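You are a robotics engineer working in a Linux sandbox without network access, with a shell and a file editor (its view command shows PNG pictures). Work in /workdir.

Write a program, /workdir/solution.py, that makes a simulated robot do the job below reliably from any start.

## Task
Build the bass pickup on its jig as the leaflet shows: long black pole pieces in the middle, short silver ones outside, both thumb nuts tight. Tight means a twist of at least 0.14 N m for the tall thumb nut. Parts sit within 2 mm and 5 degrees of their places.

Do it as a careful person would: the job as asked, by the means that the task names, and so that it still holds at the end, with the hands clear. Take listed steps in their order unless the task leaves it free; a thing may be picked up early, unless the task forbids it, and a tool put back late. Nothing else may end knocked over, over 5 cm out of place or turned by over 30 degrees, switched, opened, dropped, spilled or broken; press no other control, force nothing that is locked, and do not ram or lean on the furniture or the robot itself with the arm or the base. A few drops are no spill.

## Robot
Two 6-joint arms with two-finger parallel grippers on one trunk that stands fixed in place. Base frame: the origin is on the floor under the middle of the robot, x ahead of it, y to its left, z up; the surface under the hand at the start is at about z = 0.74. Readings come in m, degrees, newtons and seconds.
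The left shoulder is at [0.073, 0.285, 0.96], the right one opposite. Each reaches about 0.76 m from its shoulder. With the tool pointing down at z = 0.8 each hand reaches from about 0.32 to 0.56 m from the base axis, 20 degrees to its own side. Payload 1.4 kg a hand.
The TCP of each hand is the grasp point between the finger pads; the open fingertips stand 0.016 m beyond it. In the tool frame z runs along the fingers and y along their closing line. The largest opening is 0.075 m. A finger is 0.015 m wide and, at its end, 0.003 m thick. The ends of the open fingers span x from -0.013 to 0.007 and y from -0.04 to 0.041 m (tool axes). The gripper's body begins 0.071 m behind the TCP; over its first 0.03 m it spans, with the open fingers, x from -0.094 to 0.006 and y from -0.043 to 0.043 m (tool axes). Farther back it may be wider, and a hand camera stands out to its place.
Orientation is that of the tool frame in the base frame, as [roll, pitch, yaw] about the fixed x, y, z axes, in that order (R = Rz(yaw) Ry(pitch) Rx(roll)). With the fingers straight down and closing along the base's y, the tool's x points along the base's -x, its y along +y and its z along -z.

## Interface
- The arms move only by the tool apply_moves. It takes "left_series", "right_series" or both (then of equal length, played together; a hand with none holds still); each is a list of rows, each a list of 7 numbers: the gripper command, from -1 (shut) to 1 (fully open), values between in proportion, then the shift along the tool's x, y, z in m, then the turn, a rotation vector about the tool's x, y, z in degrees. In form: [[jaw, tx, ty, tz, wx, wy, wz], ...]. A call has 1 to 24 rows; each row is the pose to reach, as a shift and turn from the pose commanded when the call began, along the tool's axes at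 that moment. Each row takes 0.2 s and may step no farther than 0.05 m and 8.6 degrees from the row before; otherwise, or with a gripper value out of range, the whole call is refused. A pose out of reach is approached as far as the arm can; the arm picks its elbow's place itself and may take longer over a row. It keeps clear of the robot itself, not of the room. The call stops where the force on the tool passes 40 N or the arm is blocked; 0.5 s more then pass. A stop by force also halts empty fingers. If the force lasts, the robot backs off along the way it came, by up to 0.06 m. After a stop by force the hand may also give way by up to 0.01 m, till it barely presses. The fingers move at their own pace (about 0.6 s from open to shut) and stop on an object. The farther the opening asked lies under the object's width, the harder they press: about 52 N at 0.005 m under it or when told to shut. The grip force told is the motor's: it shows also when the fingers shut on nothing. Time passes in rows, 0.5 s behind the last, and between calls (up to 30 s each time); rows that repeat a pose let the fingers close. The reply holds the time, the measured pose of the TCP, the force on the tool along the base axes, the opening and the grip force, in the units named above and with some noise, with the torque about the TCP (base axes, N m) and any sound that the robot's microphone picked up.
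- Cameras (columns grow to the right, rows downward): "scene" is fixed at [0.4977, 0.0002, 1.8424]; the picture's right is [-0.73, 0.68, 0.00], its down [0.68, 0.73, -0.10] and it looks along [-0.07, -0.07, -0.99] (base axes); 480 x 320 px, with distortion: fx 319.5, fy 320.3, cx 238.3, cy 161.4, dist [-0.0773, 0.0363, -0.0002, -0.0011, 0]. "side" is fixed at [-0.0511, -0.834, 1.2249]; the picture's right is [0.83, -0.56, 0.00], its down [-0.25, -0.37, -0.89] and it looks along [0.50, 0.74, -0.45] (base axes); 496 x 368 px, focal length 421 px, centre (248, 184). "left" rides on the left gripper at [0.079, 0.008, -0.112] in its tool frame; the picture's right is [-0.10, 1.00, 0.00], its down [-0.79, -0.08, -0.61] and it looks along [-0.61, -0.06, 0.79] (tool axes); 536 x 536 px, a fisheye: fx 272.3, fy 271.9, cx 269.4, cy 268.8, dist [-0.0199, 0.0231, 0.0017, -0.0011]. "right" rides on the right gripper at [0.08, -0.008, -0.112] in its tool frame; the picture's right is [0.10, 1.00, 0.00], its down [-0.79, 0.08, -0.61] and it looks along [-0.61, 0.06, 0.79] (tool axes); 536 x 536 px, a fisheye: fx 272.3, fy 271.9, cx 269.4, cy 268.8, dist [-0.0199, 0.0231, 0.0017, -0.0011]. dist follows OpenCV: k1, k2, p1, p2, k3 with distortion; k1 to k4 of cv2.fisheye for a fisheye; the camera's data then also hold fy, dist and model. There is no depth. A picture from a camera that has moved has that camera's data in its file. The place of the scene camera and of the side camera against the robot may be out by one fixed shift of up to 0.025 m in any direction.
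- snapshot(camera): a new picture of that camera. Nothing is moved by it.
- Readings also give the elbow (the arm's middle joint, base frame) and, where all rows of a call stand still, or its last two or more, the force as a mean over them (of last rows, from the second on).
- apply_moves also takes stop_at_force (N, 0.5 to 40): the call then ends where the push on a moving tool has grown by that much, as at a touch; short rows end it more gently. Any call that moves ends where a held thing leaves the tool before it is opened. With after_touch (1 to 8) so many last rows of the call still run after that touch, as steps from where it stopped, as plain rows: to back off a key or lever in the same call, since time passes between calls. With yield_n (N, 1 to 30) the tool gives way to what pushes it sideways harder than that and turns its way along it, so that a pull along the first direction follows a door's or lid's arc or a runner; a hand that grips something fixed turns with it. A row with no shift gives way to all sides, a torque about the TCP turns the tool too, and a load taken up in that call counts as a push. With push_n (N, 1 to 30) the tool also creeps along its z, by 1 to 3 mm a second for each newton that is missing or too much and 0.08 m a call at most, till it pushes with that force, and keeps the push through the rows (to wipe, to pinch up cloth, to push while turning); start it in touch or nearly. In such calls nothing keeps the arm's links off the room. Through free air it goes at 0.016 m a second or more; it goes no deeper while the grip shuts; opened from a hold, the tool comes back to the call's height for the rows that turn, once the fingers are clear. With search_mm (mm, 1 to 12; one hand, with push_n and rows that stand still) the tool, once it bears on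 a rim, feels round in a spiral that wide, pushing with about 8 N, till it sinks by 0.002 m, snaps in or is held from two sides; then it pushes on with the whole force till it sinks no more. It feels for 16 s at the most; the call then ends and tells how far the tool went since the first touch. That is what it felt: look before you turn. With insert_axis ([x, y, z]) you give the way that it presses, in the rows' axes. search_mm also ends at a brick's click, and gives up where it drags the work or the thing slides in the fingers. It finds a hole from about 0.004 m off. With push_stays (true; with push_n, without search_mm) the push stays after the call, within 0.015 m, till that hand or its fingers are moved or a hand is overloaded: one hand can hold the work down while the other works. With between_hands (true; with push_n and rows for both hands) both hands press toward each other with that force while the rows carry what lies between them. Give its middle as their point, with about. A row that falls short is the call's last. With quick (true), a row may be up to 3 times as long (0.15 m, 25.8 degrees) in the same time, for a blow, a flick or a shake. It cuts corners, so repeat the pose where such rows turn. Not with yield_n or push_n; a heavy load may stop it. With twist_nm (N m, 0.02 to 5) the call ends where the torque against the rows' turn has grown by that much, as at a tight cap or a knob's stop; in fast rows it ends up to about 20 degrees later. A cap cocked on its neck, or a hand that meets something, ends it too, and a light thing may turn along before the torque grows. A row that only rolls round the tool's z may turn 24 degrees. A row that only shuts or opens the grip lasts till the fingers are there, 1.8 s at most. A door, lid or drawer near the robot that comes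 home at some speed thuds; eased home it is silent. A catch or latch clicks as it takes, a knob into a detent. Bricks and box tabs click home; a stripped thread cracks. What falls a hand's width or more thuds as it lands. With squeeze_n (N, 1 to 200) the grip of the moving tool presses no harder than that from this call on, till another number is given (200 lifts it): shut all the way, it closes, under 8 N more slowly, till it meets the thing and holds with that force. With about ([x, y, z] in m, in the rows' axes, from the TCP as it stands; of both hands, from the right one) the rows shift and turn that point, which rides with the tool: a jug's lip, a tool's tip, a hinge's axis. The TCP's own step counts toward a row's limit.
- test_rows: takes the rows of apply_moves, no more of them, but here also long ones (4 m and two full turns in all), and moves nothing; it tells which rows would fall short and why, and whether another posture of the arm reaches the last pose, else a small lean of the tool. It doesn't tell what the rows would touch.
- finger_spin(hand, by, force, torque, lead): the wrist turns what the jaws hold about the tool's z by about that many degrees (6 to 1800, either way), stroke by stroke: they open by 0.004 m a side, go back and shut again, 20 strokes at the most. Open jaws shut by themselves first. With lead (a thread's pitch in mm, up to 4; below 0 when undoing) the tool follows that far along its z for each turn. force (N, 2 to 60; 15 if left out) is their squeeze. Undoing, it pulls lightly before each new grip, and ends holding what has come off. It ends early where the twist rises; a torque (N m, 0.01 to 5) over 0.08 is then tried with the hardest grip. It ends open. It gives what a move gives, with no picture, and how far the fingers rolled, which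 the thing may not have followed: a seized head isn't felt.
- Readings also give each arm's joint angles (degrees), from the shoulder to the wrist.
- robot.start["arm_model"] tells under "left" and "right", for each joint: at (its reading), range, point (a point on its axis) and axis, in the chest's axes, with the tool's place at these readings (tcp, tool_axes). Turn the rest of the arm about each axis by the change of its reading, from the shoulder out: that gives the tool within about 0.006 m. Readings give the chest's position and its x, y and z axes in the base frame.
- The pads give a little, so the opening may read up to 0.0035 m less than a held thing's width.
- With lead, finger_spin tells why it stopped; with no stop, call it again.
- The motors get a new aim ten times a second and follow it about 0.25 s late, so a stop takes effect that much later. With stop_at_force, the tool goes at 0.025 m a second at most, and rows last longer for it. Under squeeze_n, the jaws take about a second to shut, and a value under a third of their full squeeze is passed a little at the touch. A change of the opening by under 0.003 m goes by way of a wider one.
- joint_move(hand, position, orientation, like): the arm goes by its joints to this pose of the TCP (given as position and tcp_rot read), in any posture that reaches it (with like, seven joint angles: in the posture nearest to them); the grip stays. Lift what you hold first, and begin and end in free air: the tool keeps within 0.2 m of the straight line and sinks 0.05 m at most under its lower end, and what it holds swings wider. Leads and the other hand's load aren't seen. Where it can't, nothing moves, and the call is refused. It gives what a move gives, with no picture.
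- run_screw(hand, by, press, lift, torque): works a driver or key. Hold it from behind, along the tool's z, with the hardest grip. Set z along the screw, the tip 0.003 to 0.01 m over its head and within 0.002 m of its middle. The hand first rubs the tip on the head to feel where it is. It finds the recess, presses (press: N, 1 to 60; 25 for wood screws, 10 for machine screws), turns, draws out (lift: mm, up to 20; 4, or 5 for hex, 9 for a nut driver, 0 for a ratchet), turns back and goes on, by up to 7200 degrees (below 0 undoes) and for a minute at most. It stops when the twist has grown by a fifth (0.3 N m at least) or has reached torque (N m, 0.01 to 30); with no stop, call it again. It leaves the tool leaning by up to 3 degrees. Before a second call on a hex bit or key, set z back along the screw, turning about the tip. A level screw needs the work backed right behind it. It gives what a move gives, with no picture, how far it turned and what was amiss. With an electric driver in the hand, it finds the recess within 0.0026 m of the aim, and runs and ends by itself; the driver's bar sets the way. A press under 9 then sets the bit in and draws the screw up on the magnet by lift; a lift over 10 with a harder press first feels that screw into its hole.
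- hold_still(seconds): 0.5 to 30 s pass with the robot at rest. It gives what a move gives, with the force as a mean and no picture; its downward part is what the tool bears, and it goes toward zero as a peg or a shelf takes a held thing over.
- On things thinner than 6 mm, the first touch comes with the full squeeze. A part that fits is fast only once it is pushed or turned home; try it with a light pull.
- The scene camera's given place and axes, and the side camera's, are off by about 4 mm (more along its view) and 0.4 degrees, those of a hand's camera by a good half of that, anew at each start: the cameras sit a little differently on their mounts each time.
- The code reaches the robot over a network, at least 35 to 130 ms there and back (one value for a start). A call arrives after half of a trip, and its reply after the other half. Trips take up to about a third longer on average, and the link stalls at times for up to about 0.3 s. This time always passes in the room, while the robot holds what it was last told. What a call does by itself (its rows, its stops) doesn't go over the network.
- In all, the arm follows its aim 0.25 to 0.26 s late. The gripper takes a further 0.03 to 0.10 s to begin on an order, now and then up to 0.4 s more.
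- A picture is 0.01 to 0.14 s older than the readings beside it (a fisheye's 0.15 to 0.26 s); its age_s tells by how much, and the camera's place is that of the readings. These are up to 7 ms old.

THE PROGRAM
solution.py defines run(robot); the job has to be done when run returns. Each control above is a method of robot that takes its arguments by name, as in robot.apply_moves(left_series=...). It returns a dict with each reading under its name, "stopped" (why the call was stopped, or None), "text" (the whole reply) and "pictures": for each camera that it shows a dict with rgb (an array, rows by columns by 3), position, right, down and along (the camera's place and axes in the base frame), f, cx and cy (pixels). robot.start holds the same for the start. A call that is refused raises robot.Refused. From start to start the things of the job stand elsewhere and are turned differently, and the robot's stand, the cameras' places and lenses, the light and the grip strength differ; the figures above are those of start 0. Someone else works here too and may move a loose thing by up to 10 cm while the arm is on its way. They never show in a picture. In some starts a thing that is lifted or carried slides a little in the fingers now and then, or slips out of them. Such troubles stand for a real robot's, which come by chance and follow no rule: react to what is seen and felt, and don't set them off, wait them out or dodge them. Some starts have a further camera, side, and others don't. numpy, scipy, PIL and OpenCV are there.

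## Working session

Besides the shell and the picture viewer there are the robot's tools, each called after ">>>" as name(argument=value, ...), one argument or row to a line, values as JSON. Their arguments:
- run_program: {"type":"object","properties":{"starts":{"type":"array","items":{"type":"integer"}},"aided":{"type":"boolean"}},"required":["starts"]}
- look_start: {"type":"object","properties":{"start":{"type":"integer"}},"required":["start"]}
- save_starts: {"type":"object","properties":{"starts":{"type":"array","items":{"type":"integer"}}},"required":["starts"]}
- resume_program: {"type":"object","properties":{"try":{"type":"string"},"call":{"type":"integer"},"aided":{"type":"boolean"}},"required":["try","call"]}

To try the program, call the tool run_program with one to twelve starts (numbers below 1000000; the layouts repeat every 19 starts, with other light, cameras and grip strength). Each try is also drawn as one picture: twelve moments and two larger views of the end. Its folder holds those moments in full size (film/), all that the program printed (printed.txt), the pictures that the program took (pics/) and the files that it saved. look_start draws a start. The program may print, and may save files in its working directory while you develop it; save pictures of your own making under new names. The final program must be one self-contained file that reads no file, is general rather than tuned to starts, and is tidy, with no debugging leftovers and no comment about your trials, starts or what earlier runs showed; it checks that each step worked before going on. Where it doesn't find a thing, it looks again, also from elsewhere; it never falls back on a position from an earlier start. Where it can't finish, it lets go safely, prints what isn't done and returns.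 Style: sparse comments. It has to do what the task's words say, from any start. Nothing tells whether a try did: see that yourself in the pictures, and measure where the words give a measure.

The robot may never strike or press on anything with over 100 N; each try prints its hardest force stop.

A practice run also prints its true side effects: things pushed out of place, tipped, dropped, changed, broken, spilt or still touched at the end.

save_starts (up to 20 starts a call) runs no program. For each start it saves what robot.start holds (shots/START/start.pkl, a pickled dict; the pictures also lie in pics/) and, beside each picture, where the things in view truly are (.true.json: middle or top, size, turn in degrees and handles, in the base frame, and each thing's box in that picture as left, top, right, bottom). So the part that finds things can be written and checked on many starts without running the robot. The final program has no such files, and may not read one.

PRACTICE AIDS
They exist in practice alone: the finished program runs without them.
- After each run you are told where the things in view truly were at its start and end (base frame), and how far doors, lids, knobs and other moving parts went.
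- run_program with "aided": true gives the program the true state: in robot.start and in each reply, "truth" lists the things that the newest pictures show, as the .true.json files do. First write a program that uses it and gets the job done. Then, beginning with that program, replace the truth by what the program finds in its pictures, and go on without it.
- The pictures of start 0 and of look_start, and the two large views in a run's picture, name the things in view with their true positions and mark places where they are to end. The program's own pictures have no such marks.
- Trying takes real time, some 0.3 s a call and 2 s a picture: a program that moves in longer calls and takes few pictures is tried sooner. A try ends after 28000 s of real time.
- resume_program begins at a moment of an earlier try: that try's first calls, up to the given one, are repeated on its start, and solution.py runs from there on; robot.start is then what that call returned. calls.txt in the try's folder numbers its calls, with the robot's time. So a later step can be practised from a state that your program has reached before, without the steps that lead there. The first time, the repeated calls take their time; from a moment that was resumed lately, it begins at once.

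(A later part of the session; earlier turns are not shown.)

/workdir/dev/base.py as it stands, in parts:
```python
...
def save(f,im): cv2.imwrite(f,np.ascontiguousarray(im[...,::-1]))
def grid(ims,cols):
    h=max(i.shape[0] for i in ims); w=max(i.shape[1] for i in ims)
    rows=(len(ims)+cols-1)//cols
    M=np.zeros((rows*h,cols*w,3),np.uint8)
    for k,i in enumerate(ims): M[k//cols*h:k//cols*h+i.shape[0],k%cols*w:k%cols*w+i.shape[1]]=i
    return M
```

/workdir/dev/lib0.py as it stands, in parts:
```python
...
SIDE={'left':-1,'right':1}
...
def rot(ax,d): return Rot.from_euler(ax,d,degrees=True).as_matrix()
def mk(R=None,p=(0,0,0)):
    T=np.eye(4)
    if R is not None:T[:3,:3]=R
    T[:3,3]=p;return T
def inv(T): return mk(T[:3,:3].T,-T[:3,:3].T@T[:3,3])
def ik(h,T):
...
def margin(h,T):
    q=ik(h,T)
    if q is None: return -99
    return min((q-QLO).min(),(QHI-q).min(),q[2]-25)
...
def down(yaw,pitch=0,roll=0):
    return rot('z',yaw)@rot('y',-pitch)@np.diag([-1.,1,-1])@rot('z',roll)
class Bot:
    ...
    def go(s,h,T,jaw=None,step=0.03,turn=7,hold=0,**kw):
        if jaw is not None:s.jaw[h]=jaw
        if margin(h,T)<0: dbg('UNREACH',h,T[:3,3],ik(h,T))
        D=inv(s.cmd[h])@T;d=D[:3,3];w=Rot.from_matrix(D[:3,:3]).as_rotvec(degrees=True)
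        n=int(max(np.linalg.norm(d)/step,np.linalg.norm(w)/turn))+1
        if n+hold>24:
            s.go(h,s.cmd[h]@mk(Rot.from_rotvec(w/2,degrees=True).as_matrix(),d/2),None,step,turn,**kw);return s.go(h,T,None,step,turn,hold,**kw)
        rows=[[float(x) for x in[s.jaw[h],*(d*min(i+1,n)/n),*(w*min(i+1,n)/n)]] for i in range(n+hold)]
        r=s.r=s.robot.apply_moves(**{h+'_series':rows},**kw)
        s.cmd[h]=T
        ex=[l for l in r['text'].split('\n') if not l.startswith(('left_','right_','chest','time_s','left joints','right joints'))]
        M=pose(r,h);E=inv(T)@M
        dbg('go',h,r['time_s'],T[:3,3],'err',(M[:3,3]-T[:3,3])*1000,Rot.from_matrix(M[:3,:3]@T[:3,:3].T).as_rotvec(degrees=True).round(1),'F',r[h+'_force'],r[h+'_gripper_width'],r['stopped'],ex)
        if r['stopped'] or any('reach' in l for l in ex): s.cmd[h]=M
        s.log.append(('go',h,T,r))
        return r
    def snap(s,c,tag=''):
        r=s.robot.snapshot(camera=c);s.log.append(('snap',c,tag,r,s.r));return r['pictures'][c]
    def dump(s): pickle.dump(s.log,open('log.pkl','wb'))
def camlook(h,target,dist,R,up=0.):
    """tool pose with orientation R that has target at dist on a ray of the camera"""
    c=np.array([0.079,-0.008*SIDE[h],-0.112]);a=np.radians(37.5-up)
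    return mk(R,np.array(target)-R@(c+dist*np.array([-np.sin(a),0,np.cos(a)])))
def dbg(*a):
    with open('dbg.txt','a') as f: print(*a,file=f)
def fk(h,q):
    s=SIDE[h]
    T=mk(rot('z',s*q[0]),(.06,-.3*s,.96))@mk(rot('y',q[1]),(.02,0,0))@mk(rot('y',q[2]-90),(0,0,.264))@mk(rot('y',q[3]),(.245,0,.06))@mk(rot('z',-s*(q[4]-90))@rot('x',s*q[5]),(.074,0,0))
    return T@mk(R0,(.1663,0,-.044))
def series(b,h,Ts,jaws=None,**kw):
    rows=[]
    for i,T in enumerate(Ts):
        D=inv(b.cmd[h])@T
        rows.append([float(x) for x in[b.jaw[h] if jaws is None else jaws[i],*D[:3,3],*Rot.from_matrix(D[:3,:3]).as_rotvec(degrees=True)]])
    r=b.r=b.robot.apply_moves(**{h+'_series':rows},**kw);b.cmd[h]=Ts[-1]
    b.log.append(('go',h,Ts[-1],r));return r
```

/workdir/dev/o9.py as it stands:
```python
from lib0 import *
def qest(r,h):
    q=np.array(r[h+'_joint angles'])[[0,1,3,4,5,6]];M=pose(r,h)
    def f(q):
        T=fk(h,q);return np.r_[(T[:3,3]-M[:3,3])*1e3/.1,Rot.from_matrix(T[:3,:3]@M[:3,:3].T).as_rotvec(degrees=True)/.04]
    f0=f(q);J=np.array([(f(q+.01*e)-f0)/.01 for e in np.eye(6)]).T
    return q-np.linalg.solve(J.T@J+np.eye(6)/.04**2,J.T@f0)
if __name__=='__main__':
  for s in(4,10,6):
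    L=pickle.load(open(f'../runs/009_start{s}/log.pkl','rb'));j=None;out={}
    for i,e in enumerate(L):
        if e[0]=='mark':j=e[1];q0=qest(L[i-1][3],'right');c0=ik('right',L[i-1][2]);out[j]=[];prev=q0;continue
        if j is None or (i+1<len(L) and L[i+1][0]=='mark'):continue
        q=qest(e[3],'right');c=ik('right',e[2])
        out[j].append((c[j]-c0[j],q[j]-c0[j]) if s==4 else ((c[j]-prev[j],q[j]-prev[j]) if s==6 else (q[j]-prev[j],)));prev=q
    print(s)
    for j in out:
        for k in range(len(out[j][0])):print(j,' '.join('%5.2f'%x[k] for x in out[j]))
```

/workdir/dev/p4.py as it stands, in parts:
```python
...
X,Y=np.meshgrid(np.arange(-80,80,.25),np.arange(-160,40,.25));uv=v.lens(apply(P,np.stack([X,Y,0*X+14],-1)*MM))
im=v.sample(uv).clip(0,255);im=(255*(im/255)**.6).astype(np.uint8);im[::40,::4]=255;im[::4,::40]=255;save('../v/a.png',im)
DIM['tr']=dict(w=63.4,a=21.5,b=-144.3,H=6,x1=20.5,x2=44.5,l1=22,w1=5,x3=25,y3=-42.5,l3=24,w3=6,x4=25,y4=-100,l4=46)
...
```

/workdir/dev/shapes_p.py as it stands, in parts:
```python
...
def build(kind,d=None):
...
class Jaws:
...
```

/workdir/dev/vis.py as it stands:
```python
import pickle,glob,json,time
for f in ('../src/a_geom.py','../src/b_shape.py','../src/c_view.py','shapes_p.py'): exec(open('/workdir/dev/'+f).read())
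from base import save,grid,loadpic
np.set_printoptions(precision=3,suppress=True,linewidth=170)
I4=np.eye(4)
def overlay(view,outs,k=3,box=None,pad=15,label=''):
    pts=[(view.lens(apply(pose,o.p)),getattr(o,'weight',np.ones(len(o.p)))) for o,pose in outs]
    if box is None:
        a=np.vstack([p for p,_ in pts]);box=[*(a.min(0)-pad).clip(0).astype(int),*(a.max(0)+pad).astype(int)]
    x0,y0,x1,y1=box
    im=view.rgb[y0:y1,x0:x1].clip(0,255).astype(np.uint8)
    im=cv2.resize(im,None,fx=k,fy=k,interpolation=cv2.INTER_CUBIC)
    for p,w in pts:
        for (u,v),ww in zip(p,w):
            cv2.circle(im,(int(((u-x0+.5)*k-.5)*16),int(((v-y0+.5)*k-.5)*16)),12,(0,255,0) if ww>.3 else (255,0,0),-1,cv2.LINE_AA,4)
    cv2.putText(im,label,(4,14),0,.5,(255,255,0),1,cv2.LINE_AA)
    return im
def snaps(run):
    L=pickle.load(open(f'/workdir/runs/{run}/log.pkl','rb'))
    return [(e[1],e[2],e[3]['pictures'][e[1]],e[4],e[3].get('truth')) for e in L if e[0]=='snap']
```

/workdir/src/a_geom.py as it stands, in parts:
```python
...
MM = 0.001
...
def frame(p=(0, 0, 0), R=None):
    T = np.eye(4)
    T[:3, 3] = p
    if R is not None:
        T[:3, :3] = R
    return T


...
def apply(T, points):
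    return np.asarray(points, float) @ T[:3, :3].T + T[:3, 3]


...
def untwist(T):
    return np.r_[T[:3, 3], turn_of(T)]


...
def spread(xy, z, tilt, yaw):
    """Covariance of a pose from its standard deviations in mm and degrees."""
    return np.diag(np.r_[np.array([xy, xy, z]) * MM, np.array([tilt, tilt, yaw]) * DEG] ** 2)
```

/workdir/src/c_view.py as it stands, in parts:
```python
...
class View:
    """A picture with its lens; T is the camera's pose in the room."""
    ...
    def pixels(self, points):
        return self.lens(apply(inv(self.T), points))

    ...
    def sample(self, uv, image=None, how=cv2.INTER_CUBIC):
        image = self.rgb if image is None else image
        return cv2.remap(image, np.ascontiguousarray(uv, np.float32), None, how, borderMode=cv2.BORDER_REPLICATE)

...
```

```bash
cd /workdir/dev; cat e6.py; cat > e7.py <<'E'
def run(robot):
    b=Bot(robot)
    y=robot.start['pictures']['scene']['f']
    tr=robot.start['truth']
    key=round(sum(t['centre'][0] for t in tr if 'spacer' in t['name']),2)
    J={4:(0.446,-0.035),6:(0.452,0.128),10:(0.503,0.025)}
    import os
    s=int(os.getcwd().split('start')[-1]);h='left' if s==6 else 'right';o='right' if s==6 else 'left'
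    b.go(o,mk(down(0),[0.25,-0.4*SIDE[o],1.0]))
    T=camlook(h,[*J[s],0.76],0.17,down(60*SIDE[h],20),10);dbg(margin(h,T))
    b.go(h,shift(T,.05));b.go(h,T);q=ik(h,T)
    F=np.array([.45,1.2,1.0,.65,.5,.7])
    for j in range(6):
        e=np.eye(6)[j];b.log.append(('mark',j))
        seq=[-F[j]-1.2]+list(np.linspace(F[j]-1.2,F[j]+.2,7))+list(np.linspace(-F[j]+.2,-F[j]-1.2,7))
        for a in seq:
            series(b,h,[fk(h,q+a*e)]*3);b.snap(h,'jig')
        series(b,h,[fk(h,q+F[j]*e)]*2)
    b.dump()
def shift(T,z):
    T=T.copy();T[2,3]+=z;return T
E
cat lib0.py e7.py > ../solution.py
```

```text
def run(robot):
    b=Bot(robot);h='right'
    b.go('left',mk(down(0),[0.3,0.35,0.95]))
    F=np.array([.5,1.2,1.2,.65,.5,.7])
    T=mk(down(20,20),[0.47,-0.085,0.84]);b.go(h,T);q0=ik(h,T)
    mode={0.5453:0,0.6951:1,0.6569:2}[round(float(robot.start['pictures']['scene']['position'][0]),4)]
    def settle(): series(b,h,[fk(h,q0+a*F*[1,1,-1,1,1,1]) for a in [3,-2.6,2.3,-2,1.7,-1.4,1.1,-.8,0]])
    for j in range(6):
        settle();b.log.append(('mark',j))
        e=np.eye(6)[j]*F
        if mode==0:
            for a in list(np.arange(0,2.01,.2))+list(np.arange(1.5,-1.01,-.25))+[-1,-1,-1]:
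                series(b,h,[fk(h,q0+a*e)])
        elif mode==1:
            for a in [.8,1,1.2,1.4,1.6,1.8,2,2.4,-.8,-1,-1.2,-1.4,-1.6,-1.8,-2,-2.4,1.5,1.5,1.5,-1.5,-1.5,-1.5]:
                qn=q0.copy();qn[j]=ik(h,pose(b.r,h))[j]
                series(b,h,[fk(h,qn+a*e),fk(h,qn)])
        else:
            for a in [.6,-.6,.8,-.8,1,-1,1.2,-1.2,1.4,-1.4,1.7,-1.7,2,-2,3,-3,5,-5]:
                qn=q0.copy();qn[j]=ik(h,pose(b.r,h))[j]
                series(b,h,[fk(h,qn+a*e)]*2)
    b.log=[e for e in b.log if e[0]!='start']
    b.dump()
```

>>> run_program(
  starts=[4,6,10],
  aided=true,
)

```text
start 4: the program ran to its end; ended at 122 s after 189 calls; force stops 0; side effects: none; picture: runs/010_start4/film.png
truly, at the start (base frame, m): pickup base plate middle [0.559, -0.023, 0.749], turned 48.0 degrees; ferrite bar middle [0.325, -0.111, 0.743], turned 38.0 degrees; maple spacer middle [0.437, 0.207, 0.757], turned 0.0 degrees; pickup coil middle [0.618, 0.246, 0.746], turned 83.0 degrees; maple spacer middle [0.437, 0.142, 0.757], turned 0.0 degrees; pickup coil middle [0.353, 0.247, 0.746], turned 63.0 degrees; short pole piece middle [0.529, -0.17, 0.757], turned -66.0 degrees; long pole piece middle [0.541, -0.197, 0.759], turned -66.0 degrees; long pole piece middle [0.565, -0.252, 0.759], turned -66.0 degrees; long pole piece middle [0.56, -0.156, 0.759], turned -66.0 degrees; long pole piece middle [0.584, -0.211, 0.759], turned -66.0 degrees; pickup shell middle [0.317, 0.009, 0.751], turned -100.0 degrees; tall thumb nut middle [0.405, -0.4, 0.754], turned -66.0 degrees; tall thumb nut middle [0.45, -0.349, 0.754], turned -12.0 degrees; pickup parts board middle [0.5, 0.175, 0.747], turned -90.0 degrees; pole piece rack middle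 [0.563, -0.204, 0.746], turned -66.0 degrees
truly, at the end (base frame, m): pickup base plate middle [0.559, -0.023, 0.749], turned 48.0 degrees; ferrite bar middle [0.325, -0.111, 0.743], turned 38.0 degrees; maple spacer middle [0.437, 0.207, 0.757], turned 0.0 degrees; pickup coil middle [0.618, 0.246, 0.746], turned 83.0 degrees; maple spacer middle [0.437, 0.142, 0.757], turned 0.0 degrees; pickup coil middle [0.353, 0.247, 0.746], turned 63.0 degrees; short pole piece middle [0.529, -0.17, 0.757], turned -66.0 degrees; long pole piece middle [0.541, -0.197, 0.759], turned -66.0 degrees; short pole piece middle [0.572, -0.184, 0.757], turned -66.0 degrees; long pole piece middle [0.56, -0.156, 0.759], turned -66.0 degrees; long pole piece middle [0.584, -0.211, 0.759], turned -66.0 degrees; pickup shell middle [0.317, 0.009, 0.751], turned -100.0 degrees; tall thumb nut middle [0.405, -0.4, 0.754], turned -66.0 degrees; tall thumb nut middle [0.45, -0.349, 0.754], turned -12.0 degrees; pole piece rack middle [0.563, -0.204, 0.746], turned -66.0 degrees; pickup parts board middle [0.5, 0.175, 0.747], turned -90.0 degrees

start 6: the program ran to its end; ended at 130 s after 189 calls; force stops 0; side effects: none; picture: runs/010_start6/film.png
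truly, at the start (base frame, m): pickup base plate middle [0.337, 0.252, 0.749], turned -39.0 degrees; ferrite bar middle [0.351, 0.084, 0.743], turned 75.0 degrees; maple spacer middle [0.451, 0.329, 0.757], turned 6.0 degrees; pickup coil middle [0.516, 0.427, 0.746], turned 151.0 degrees; maple spacer middle [0.457, 0.264, 0.757], turned 6.0 degrees; pickup coil middle [0.643, 0.476, 0.746], turned 22.0 degrees; short pole piece middle [0.309, -0.024, 0.757], turned -89.0 degrees; long pole piece middle [0.309, -0.054, 0.759], turned -89.0 degrees; long pole piece middle [0.311, -0.114, 0.759], turned -89.0 degrees; short pole piece middle [0.31, -0.084, 0.757], turned -89.0 degrees; short pole piece middle [0.343, -0.053, 0.757], turned -89.0 degrees; long pole piece middle [0.343, -0.023, 0.759], turned -89.0 degrees; long pole piece middle [0.344, -0.083, 0.759], turned -89.0 degrees; short pole piece middle [0.345, -0.113, 0.757], turned -89.0 degrees; pickup shell middle [0.537, -0.174, 0.751], turned -122.0 degrees; tall thumb nut middle [0.291, -0.205, 0.754], turned -128.0 degrees
truly, at the end (base frame, m): pickup base plate middle [0.337, 0.252, 0.749], turned -39.0 degrees; ferrite bar middle [0.351, 0.084, 0.743], turned 75.0 degrees; maple spacer middle [0.451, 0.329, 0.757], turned 6.0 degrees; pickup coil middle [0.516, 0.427, 0.746], turned 151.0 degrees; maple spacer middle [0.457, 0.264, 0.757], turned 6.0 degrees; pickup coil middle [0.643, 0.476, 0.746], turned 22.0 degrees; short pole piece middle [0.309, -0.024, 0.757], turned -89.0 degrees; long pole piece middle [0.309, -0.054, 0.759], turned -89.0 degrees; long pole piece middle [0.311, -0.114, 0.759], turned -89.0 degrees; short pole piece middle [0.31, -0.084, 0.757], turned -89.0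 degrees; short pole piece middle [0.343, -0.053, 0.757], turned -89.0 degrees; long pole piece middle [0.343, -0.023, 0.759], turned -89.0 degrees; long pole piece middle [0.344, -0.083, 0.759], turned -89.0 degrees; short pole piece middle [0.345, -0.113, 0.757], turned -89.0 degrees; pickup shell middle [0.537, -0.174, 0.751], turned -122.0 degrees; tall thumb nut middle [0.291, -0.205, 0.754], turned -128.0 degrees

start 10: the program ran to its end; ended at 126 s after 189 calls; force stops 0; side effects: none; picture: runs/010_start10/film.png
truly, at the start (base frame, m): pickup base plate middle [0.368, -0.003, 0.762], turned 148.0 degrees; ferrite bar middle [0.371, 0.289, 0.743], turned -123.0 degrees; maple spacer middle [0.515, 0.285, 0.757], turned 6.0 degrees; pickup coil middle [0.341, -0.009, 0.747], turned -147.0 degrees; maple spacer middle [0.522, 0.22, 0.757], turned 6.0 degrees; pickup coil middle [0.639, 0.048, 0.746], turned 24.0 degrees; short pole piece middle [0.412, -0.144, 0.757], turned -98.0 degrees; long pole piece middle [0.408, -0.173, 0.759], turned -98.0 degrees; long pole piece middle [0.4, -0.233, 0.759], turned -98.0 degrees; short pole piece middle [0.404, -0.203, 0.757], turned -98.0 degrees; short pole piece middle [0.442, -0.178, 0.757], turned -98.0 degrees; long pole piece middle [0.446, -0.148, 0.759], turned -98.0 degrees; long pole piece middle [0.438, -0.208, 0.759], turned -98.0 degrees; short pole piece middle [0.434, -0.237, 0.757], turned -98.0 degrees; pickup shell middle [0.57, -0.156, 0.751], turned -107.0 degrees; tall thumb nut middle [0.431, -0.325, 0.754], turned -138.0 degrees
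truly, at the end (base frame, m): pickup base plate middle [0.368, -0.003, 0.762], turned 148.0 degrees; ferrite bar middle [0.371, 0.289, 0.743], turned -123.0 degrees; maple spacer middle [0.515, 0.285, 0.757], turned 6.0 degrees; pickup coil middle [0.341, -0.009, 0.747], turned -147.0 degrees; maple spacer middle [0.522, 0.22, 0.757], turned 6.0 degrees; pickup coil middle [0.639, 0.048, 0.746], turned 24.0 degrees; short pole piece middle [0.412, -0.144, 0.757], turned -98.0 degrees; long pole piece middle [0.408, -0.173, 0.759], turned -98.0 degrees; long pole piece middle [0.4, -0.233, 0.759], turned -98.0 degrees; short pole piece middle [0.404, -0.203, 0.757], turned -98.0 degrees; short pole piece middle [0.442, -0.178, 0.757], turned -98.0 degrees; long pole piece middle [0.446, -0.148, 0.759], turned -98.0 degrees; long pole piece middle [0.438, -0.208, 0.759], turned -98.0 degrees; short pole piece middle [0.434, -0.237, 0.757], turned -98.0 degrees; pickup shell middle [0.57, -0.156, 0.751], turned -107.0 degrees; tall thumb nut middle [0.431, -0.325, 0.754], turned -138.0 degrees
```

```bash
cd /workdir/dev; cat > p7.py <<'E'
from cal import *
import lib0
from o9 import qest
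from scipy.optimize import least_squares
J={4:(0.446,-0.035),6:(0.452,0.128),10:(0.503,0.025)}
sh=build('jig');fk=lib0.fk
import matplotlib;matplotlib.use('Agg');import matplotlib.pyplot as plt
fig,ax=plt.subplots(3,6,figsize=(18,9))
for row,(s,xy) in enumerate(J.items()):
    L=pickle.load(open(f'/workdir/runs/010_start{s}/log.pkl','rb'));W=None;data={}
    for e in L:
        if e[0]=='mark':j=e[1];data[j]=[]
        if e[0]!='snap':continue
        h=e[1];r=e[4];v=View(e[3]['pictures'][h]);C=inv(lib0.pose(r,h))@v.T;scr=[(Jaws(r[h+'_gripper_width']),inv(C))]
        if W is None:
            T=frame((*xy,TABLE),rot('z',90));pose,cov,q,o=max((fit(v,[(sh,I4)],inv(v.T)@T,spread(12,8,3,3),scr,tries=5000) for _ in range(5)),key=lambda x:x[2]);W=v.T@pose;C0=C;P0=pose;q0=qest(r,h);print(q)
        pose,cov,q,o=fit(v,[(sh,I4)],inv(v.T)@W,spread(3,3,1,1),scr,tries=600)
        data[j].append((qest(r,h),pose,cov))
    for j,D in data.items():
        qa,Pa,_=D[1];Wj=fk(h,qa)@C0@Pa;xs=[];ys=[]
        for q,P,cov in D:
            Li=np.linalg.inv(np.linalg.cholesky(cov))
            x=least_squares(lambda x:Li@untwist(inv(P)@inv(fk(h,q+x*np.eye(6)[j])@C0)@Wj),[0.]).x[0]
            xs.append(q[j]-qa[j]);ys.append(x)
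        ax[row,j].plot(xs,ys,'.-');ax[row,j].plot(xs[0],ys[0],'ro');ax[row,j].set_ylim(-.3,.6) ;ax[row,j].set_ylim(-.6,.3);ax[row,j].grid()
plt.tight_layout();plt.savefig('../v/a.png',dpi=80)
E
python3 p7.py
```

```text
Traceback (most recent call last):
  File "/workdir/dev/p7.py", line 7, in <module>
    import matplotlib;matplotlib.use('Agg');import matplotlib.pyplot as plt
    ^^^^^^^^^^^^^^^^^
ModuleNotFoundError: No module named 'matplotlib'
```

```bash
cd /workdir/dev; python3 - <<'E'
s=open('p7.py').read()
s=s.replace("import matplotlib;matplotlib.use('Agg');import matplotlib.pyplot as plt\nfig,ax=plt.subplots(3,6,figsize=(18,9))\n","")
s=s[:s.index("        ax[row,j].plot")]+"        print(j,'read',' '.join('%5.2f'%x for x in xs));print('   err',' '.join('%5.2f'%x for x in ys))\n"
open('p7.py','w').write(s)
E
python3 p7.py
```

```text
0.7006156797351745
0 read -0.33  0.00  0.23  0.38  0.72  0.90  1.18  1.38  0.97  0.76  0.50  0.29  0.04 -0.02 -0.37
   err  0.32  0.00 -0.00 -0.02 -0.03 -0.05 -0.07 -0.07  0.28  0.30  0.29  0.28  0.31  0.32  0.33
1 read -0.25  0.00  0.52  0.84  0.82  1.49  1.50  1.94  0.91  0.90  0.77  0.23  0.11 -0.09 -0.47
   err  0.25  0.00  0.02 -0.02 -0.01  0.00  0.00 -0.03  0.37  0.11  0.12  0.13  0.14  0.14  0.15
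2 read -0.55  0.00  0.88  1.07  1.22  1.81  1.84  1.89  0.63  0.01  0.03 -0.04 -0.37 -0.44 -0.90
   err  0.07  0.00  0.03  0.02 -0.00 -0.00 -0.01 -0.02  0.03  0.03  0.03  0.05  0.07  0.06  0.06
3 read -0.52  0.00  0.00  0.38  0.39  0.70  0.97  1.21  0.51  0.18  0.22 -0.10 -0.45 -0.45 -0.73
   err  0.04  0.00 -0.00 -0.04 -0.04 -0.05 -0.06 -0.05 -0.04 -0.04 -0.05 -0.03 -0.02 -0.01  0.01
4 read -0.42  0.00  0.12  0.22  0.22  0.82  0.98  1.08  1.00  0.70  0.66  0.36 -0.02 -0.01 -0.33
   err  0.10  0.00 -0.05 -0.11 -0.10 -0.03  0.01 -0.22  0.05  0.12  0.15  0.09  0.03  0.20  0.12
5 read -0.99  0.00  0.01  0.42  0.38  1.07  1.07  1.10  0.58  0.51  0.51 -0.10 -0.19 -0.19 -0.78
   err  0.22  0.00 -0.02 -0.05 -0.05 -0.12 -0.09  0.13  0.34  0.20  0.22  0.16  0.26  0.26  0.09
0.7019602682718727
0 read -0.32  0.00  0.21  0.41  0.69  0.78  1.06  1.24  0.84  0.54  0.28  0.10 -0.16 -0.63 -0.74
   err  0.33  0.00  0.02  0.03  0.02 -0.02 -0.00  0.01  0.33  0.36  0.36  0.35  0.34  0.34  0.35
1 read -0.35  0.00  0.42  0.43  0.69  0.68  1.13  1.39  0.94  0.35  0.20  0.17 -0.26 -0.48 -0.98
   err  0.11  0.00 -0.03 -0.03 -0.04 -0.04 -0.04 -0.03  0.08  0.08  0.06  0.06  0.06  0.07  0.09
2 read -1.34  0.00 -0.02  0.28  0.68  0.70  0.86  1.16 -0.10 -0.43 -1.03 -1.12 -1.32 -1.65 -1.66
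   err  0.11  0.00  0.02  0.04  0.04  0.02 -0.00  0.02  0.03  0.04  0.06  0.06  0.06  0.06  0.08
3 read -0.48  0.00  0.07  0.07  0.49  0.49  0.78  0.78  0.50  0.50  0.09 -0.09 -0.20 -0.39 -0.62
   err  0.04  0.00 -0.06 -0.07 -0.07 -0.06 -0.02 -0.03 -0.06 -0.05 -0.04 -0.02 -0.02 -0.07 -0.01
4 read -0.33  0.00  0.00  0.20  0.39  1.01  1.33  1.33  0.99  0.91  0.91  0.30  0.20  0.21 -0.33
   err  0.08  0.00  0.00  0.07  0.12  0.10  0.33  0.17  0.19  0.34  0.34  0.21  0.28  0.37  0.25
5 read -0.52  0.00  0.39  0.51  0.78  1.00  1.19  1.43  0.50  0.32  0.32  0.08 -0.12 -0.33 -0.49
   err -0.15  0.00 -0.29 -0.23 -0.33 -0.21 -0.10 -0.16  0.18  0.15  0.14  0.16 -0.00  0.06  0.06
0.6292020274799558
0 read -0.38  0.00  0.34  0.59  0.89  0.99  1.28  1.49  1.08  0.92  0.66  0.32  0.03 -0.01 -0.22
   err  0.31  0.00  0.05  0.03  0.06  0.05  0.11  0.04  0.38  0.39  0.36  0.35  0.32  0.33  0.35
1 read -0.05  0.00  0.05  0.53  0.67  0.64  1.06  1.03  0.78  0.71  0.56  0.28 -0.07 -0.43 -0.40
   err  0.06  0.00  0.00  0.01  0.04 -0.01  0.04 -0.00  0.21  0.10  0.10  0.08  0.07  0.05  0.07
2 read -1.51  0.00  0.62  1.29  1.30  1.16  1.29  2.01 -0.08 -0.80 -0.80 -0.82 -0.89 -1.51 -1.52
   err  0.10  0.00  0.01  0.03  0.01  0.03  0.02  0.04  0.08  0.00  0.00 -0.10  0.01  0.03  0.02
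3 read -0.73  0.00  0.01 -0.10  0.50  0.41  1.01  0.97  0.86  0.88  0.25  0.30 -0.29 -0.70 -0.68
   err  0.03  0.00  0.01  0.01  0.04  0.04  0.03  0.00  0.10  0.05 -0.01 -0.02 -0.07 -0.03 -0.02
4 read -0.25  0.00  0.14  0.35  0.35  1.11  1.14  1.30  1.04  0.84  0.84  0.44  0.44  0.22 -0.38
   err  0.06  0.00 -0.04 -0.04 -0.13  0.21  0.06  0.10  0.22  0.14  0.14  0.19  0.19  0.22  0.32
5 read -0.79  0.00  0.00  0.17  0.30  0.50  0.80  0.80  0.40  0.23 -0.08 -0.20 -0.50 -0.50 -0.90
   err  0.16  0.00 -0.04 -0.05  0.01 -0.08 -0.08 -0.08  0.21  0.11  0.18  0.09  0.15  0.14  0.21
```

```bash
cd /workdir/dev; python3 o9.py; python3 - <<'E'
import pickle
L=pickle.load(open('../runs/010_start4/log.pkl','rb'))
e=[x for x in L if x[0]=='go'][5];print(e[3]['text']);print(list(e[3]))
E
```

```text
4
0  0.00  0.10  0.20  0.30  0.40  0.50  0.60  0.70  0.80  0.90  1.00  0.75  0.63  0.50  0.38  0.25  0.13  0.00 -0.12 -0.25 -0.37 -0.50 -0.50 -0.50 -0.50
0 -0.01 -0.01  0.07  0.13  0.20  0.32  0.45  0.45  0.55  0.72  0.78  0.76  0.57  0.64  0.55  0.49  0.44  0.37  0.20  0.12  0.01 -0.19 -0.18 -0.19 -0.19
1  0.00  0.24  0.48  0.72  0.96  1.20  1.44  1.68  1.92  2.16  2.40  1.80  1.50  1.20  0.90  0.60  0.30  0.00 -0.30 -0.60 -0.90 -1.20 -1.20 -1.20 -1.20
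1  0.04  0.05  0.05  0.09  0.08  0.37  0.48  0.60  1.06  1.12  1.79  1.74  1.73  1.71  1.71  1.55  1.24  0.81  0.73  0.52  0.22 -0.07 -0.06 -0.08 -0.09
2  0.00  0.24  0.48  0.72  0.96  1.20  1.44  1.68  1.92  2.16  2.40  1.80  1.50  1.20  0.90  0.60  0.30  0.00 -0.30 -0.60 -0.90 -1.20 -1.20 -1.20 -1.20
2  0.01 -0.00  0.62  0.61  1.11  1.23  1.33  1.33  1.80  1.91  2.55  2.49  2.11  1.62  1.21  1.20  1.00  0.37  0.32  0.01 -0.19 -0.35 -0.34 -0.34 -0.34
3  0.00  0.13  0.26  0.39  0.52  0.65  0.78  0.91  1.04  1.17  1.30  0.98  0.81  0.65  0.49  0.33  0.16  0.00 -0.16 -0.33 -0.49 -0.65 -0.65 -0.65 -0.65
3 -0.19  0.01  0.02  0.01  0.10  0.05  0.59  0.61  0.60  0.61  0.98  1.11  0.81  0.72  0.72  0.75  0.64  0.63  0.40  0.40  0.39  0.30  0.28  0.28  0.28
4  0.00  0.10  0.20  0.30  0.40  0.50  0.60  0.70  0.80  0.90  1.00  0.75  0.62  0.50  0.38  0.25  0.12  0.00 -0.12 -0.25 -0.38 -0.50 -0.50 -0.50 -0.50
4 -0.04 -0.04 -0.04  0.01  0.13  0.11  0.11  0.28  0.22  0.22  0.69  0.68  0.67  0.68  0.53  0.53  0.52  0.08  0.08  0.06  0.08 -0.17 -0.33 -0.33 -0.33
5  0.00  0.14  0.28  0.42  0.56  0.70  0.84  0.98  1.12  1.26  1.40  1.05  0.88  0.70  0.52  0.35  0.18  0.00 -0.18 -0.35 -0.53 -0.70 -0.70 -0.70 -0.70
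5 -0.19 -0.19  0.03  0.04  0.04  0.23  0.23  0.23  0.53  0.53  0.81  0.81  0.75  0.75  0.75  0.46  0.48  0.34  0.34  0.13  0.04 -0.55 -0.54 -0.54 -0.54
10
0 -0.04 -0.02 -0.00 -0.02  0.06  0.03  0.06  0.22  0.00 -0.08 -0.04 -0.10 -0.15 -0.11 -0.16 -0.14  0.15  0.05  0.08 -0.08 -0.05 -0.04
1 -0.05  0.00  0.06  0.32  0.21  0.25  0.30  0.81 -0.03 -0.00 -0.01  0.00 -0.24 -0.46 -0.43 -0.58  0.41  0.25  0.26 -0.31 -0.03 -0.20
2  0.21  0.18  0.48  0.33  0.58  0.69  0.96  0.49 -0.11 -0.07 -0.25 -0.46 -0.43 -0.45 -0.68 -0.67  0.71  0.41  0.37 -0.02 -0.04 -0.20
3 -0.00  0.14  0.15  0.19  0.18  0.19  0.41  0.20  0.01 -0.01 -0.09 -0.09 -0.18 -0.11 -0.03 -0.18  0.09  0.01  0.24 -0.15 -0.28 -0.00
4  0.20 -0.01  0.10  0.21  0.10  0.14  0.21  0.21  0.04 -0.06  0.00 -0.10 -0.30 -0.16 -0.12 -0.20  0.07  0.15  0.09 -0.11 -0.10 -0.06
5  0.01  0.05  0.14  0.28  0.25  0.25  0.28  0.24 -0.10 -0.20 -0.30 -0.25 -0.28 -0.30 -0.42 -0.56  0.19  0.30  0.08 -0.37 -0.13 -0.39
time_s: 10.3
left_position: [0.2505, 0.3992, 0.9997]
left_tcp_rot: [179.3, 0.3, -179.9]
left_force: [-0.7, -0.8, -0.8]
left_mean force: [-0.78, -0.37, -0.87]
left_moment: [0.03, -0.01, -0.01]
left_gripper_width: 0.075
left_grasp_force: 0.0
left_joint angles: [-22.6, -4.2, 0.0, 104.1, 79.5, 90.6, -22.5]
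left_elbow: [0.0626, 0.3, 1.2246]
right_position: [0.4376, -0.0467, 0.8033]
right_tcp_rot: [-179.4, 20.4, -120.9]
right_force: [0.5, 1.4, 1.0]
right_mean force: [-0.12, 0.27, 0.81]
right_moment: [-0.05, 0.0, 0.0]
right_gripper_width: 0.0748
right_grasp_force: 0.1
right_joint angles: [33.2, 40.5, 0.0, 90.7, 30.1, 81.8, -24.5]
right_elbow: [0.222, -0.1979, 1.1622]
right joints allow a turn about the tool's z of: [150.0, -90.0]
chest position: [0.0, -0.0, 0.96]
chest axes: [[1.0, 0.0, 0.0], [0.0, 1.0, 0.0], [0.0, 0.0, 1.0]]
['stopped', 'text', 'time_s', 'left_position', 'left_tcp_rot', 'left_force', 'left_mean force', 'left_moment', 'left_gripper_width', 'left_grasp_force', 'left_joint angles', 'left_elbow', 'right_position', 'right_tcp_rot', 'right_force', 'right_mean force', 'right_moment', 'right_gripper_width', 'right_grasp_force', 'right_joint angles', 'right_elbow', "right joints allow a turn about the tool's z of", 'chest position', 'chest axes', 'truth', 'pictures']Traceback (most recent call last):
  File "/workdir/dev/o9.py", line 10, in <module>
    L=pickle.load(open(f'../runs/009_start{s}/log.pkl','rb'));j=None;out={}
                  ~~~~^^^^^^^^^^^^^^^^^^^^^^^^^^^^^^^^^^^^^^
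FileNotFoundError: [Errno 2] No such file or directory: '../runs/009_start6/log.pkl'
```

```bash
cd /workdir; cp -r src src_old; python3 - <<'E'
import pickle
L=pickle.load(open('runs/010_start4/log.pkl','rb'))
e=[x for x in L if x[0]=='snap'][5];p=e[3]['pictures'][e[1]];print({k:v for k,v in p.items() if k!='rgb'});print(e[3]['text'],e[3]['taken'])
print(L[0][1]['truth'][0]);print(list(L[0][1]))
import json
for f in ['shots/0/pics/000_scene.json']:
    import glob
    print(glob.glob('shots/0/pics/*'))
E
head -20 runs/010_start4/calls.txt; ls runs/010_start4 | head; cd dev; cat > p8.py <<'E'
from vis import *
import lib0
ims=[]
for s in(0,3,5,7):
    d=pickle.load(open(f'../shots/{s}/start.pkl','rb'))
    if 'side' not in d['pictures']:continue
    v=View(d['pictures']['side']);T=lib0.pose(d,'right')
    X,Z=np.meshgrid(np.arange(160,-140,-.6),np.arange(-260,40,.6));uv=v.pixels(apply(T,np.stack([X,0*X,Z],-1)*MM))
    im=(255*(v.sample(uv).clip(0,255)/255)**.5).astype(np.uint8);im[::33,::4]=255;im[::4,::33]=255;ims.append(im)
save('../v/a.png',grid(ims,4))
E
python3 p8.py
```

```text
{'position': array([ 0.3841, -0.1435,  0.8786]), 'right': array([-0.9054,  0.4222, -0.0447]), 'down': array([0.1881, 0.4935, 0.8492]), 'along': array([ 0.3805,  0.7604, -0.5262]), 'f': 272.3, 'cx': 269.4, 'cy': 268.8, 'fy': 271.9, 'dist': array([-0.0199,  0.0231,  0.0017, -0.0011]), 'model': 'fisheye', 'age_s': 0.197}
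taken 
{'name': 'pickup base plate', 'centre': [0.559, -0.023, 0.749], 'size': [0.137, 0.059, 0.019], 'yaw': 48.0, 'tilt': 0, 'foot_top_z': [0.74, 0.759]}
['stopped', 'text', 'time_s', 'left_position', 'left_tcp_rot', 'left_force', 'left_moment', 'left_gripper_width', 'left_grasp_force', 'left_joint angles', 'left_elbow', 'right_position', 'right_tcp_rot', 'right_force', 'right_moment', 'right_gripper_width', 'right_grasp_force', 'right_joint angles', 'right_elbow', 'chest position', 'chest axes', 'truth', 'pictures', 'arm_model']
['shots/0/pics/000_scene.png', 'shots/0/pics/000_left.json', 'shots/0/pics/000_left.png', 'shots/0/pics/000_side.true.json', 'shots/0/pics/000_scene.json', 'shots/0/pics/000_scene.true.json', 'shots/0/pics/000_right.true.json', 'shots/0/pics/000_right.png', 'shots/0/pics/000_left.true.json', 'shots/0/pics/000_side.json', 'shots/0/pics/000_right.json', 'shots/0/pics/000_side.png']
1 3.2 s apply_moves
2 5.8 s apply_moves
3 6.7 s apply_moves
4 7.9 s apply_moves
5 7.9 s snapshot
6 9.1 s apply_moves
7 9.2 s snapshot
8 10.3 s apply_moves
9 10.4 s snapshot
10 11.6 s apply_moves
11 11.6 s snapshot
12 12.8 s apply_moves
13 12.8 s snapshot
14 14.0 s apply_moves
15 14.1 s snapshot
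16 15.2 s apply_moves
17 15.3 s snapshot
18 16.5 s apply_moves
19 16.5 s snapshot
20 17.7 s apply_moves
calls.txt
dbg.txt
film
film.png
log.pkl
pics
printed.txt
solution.py
```

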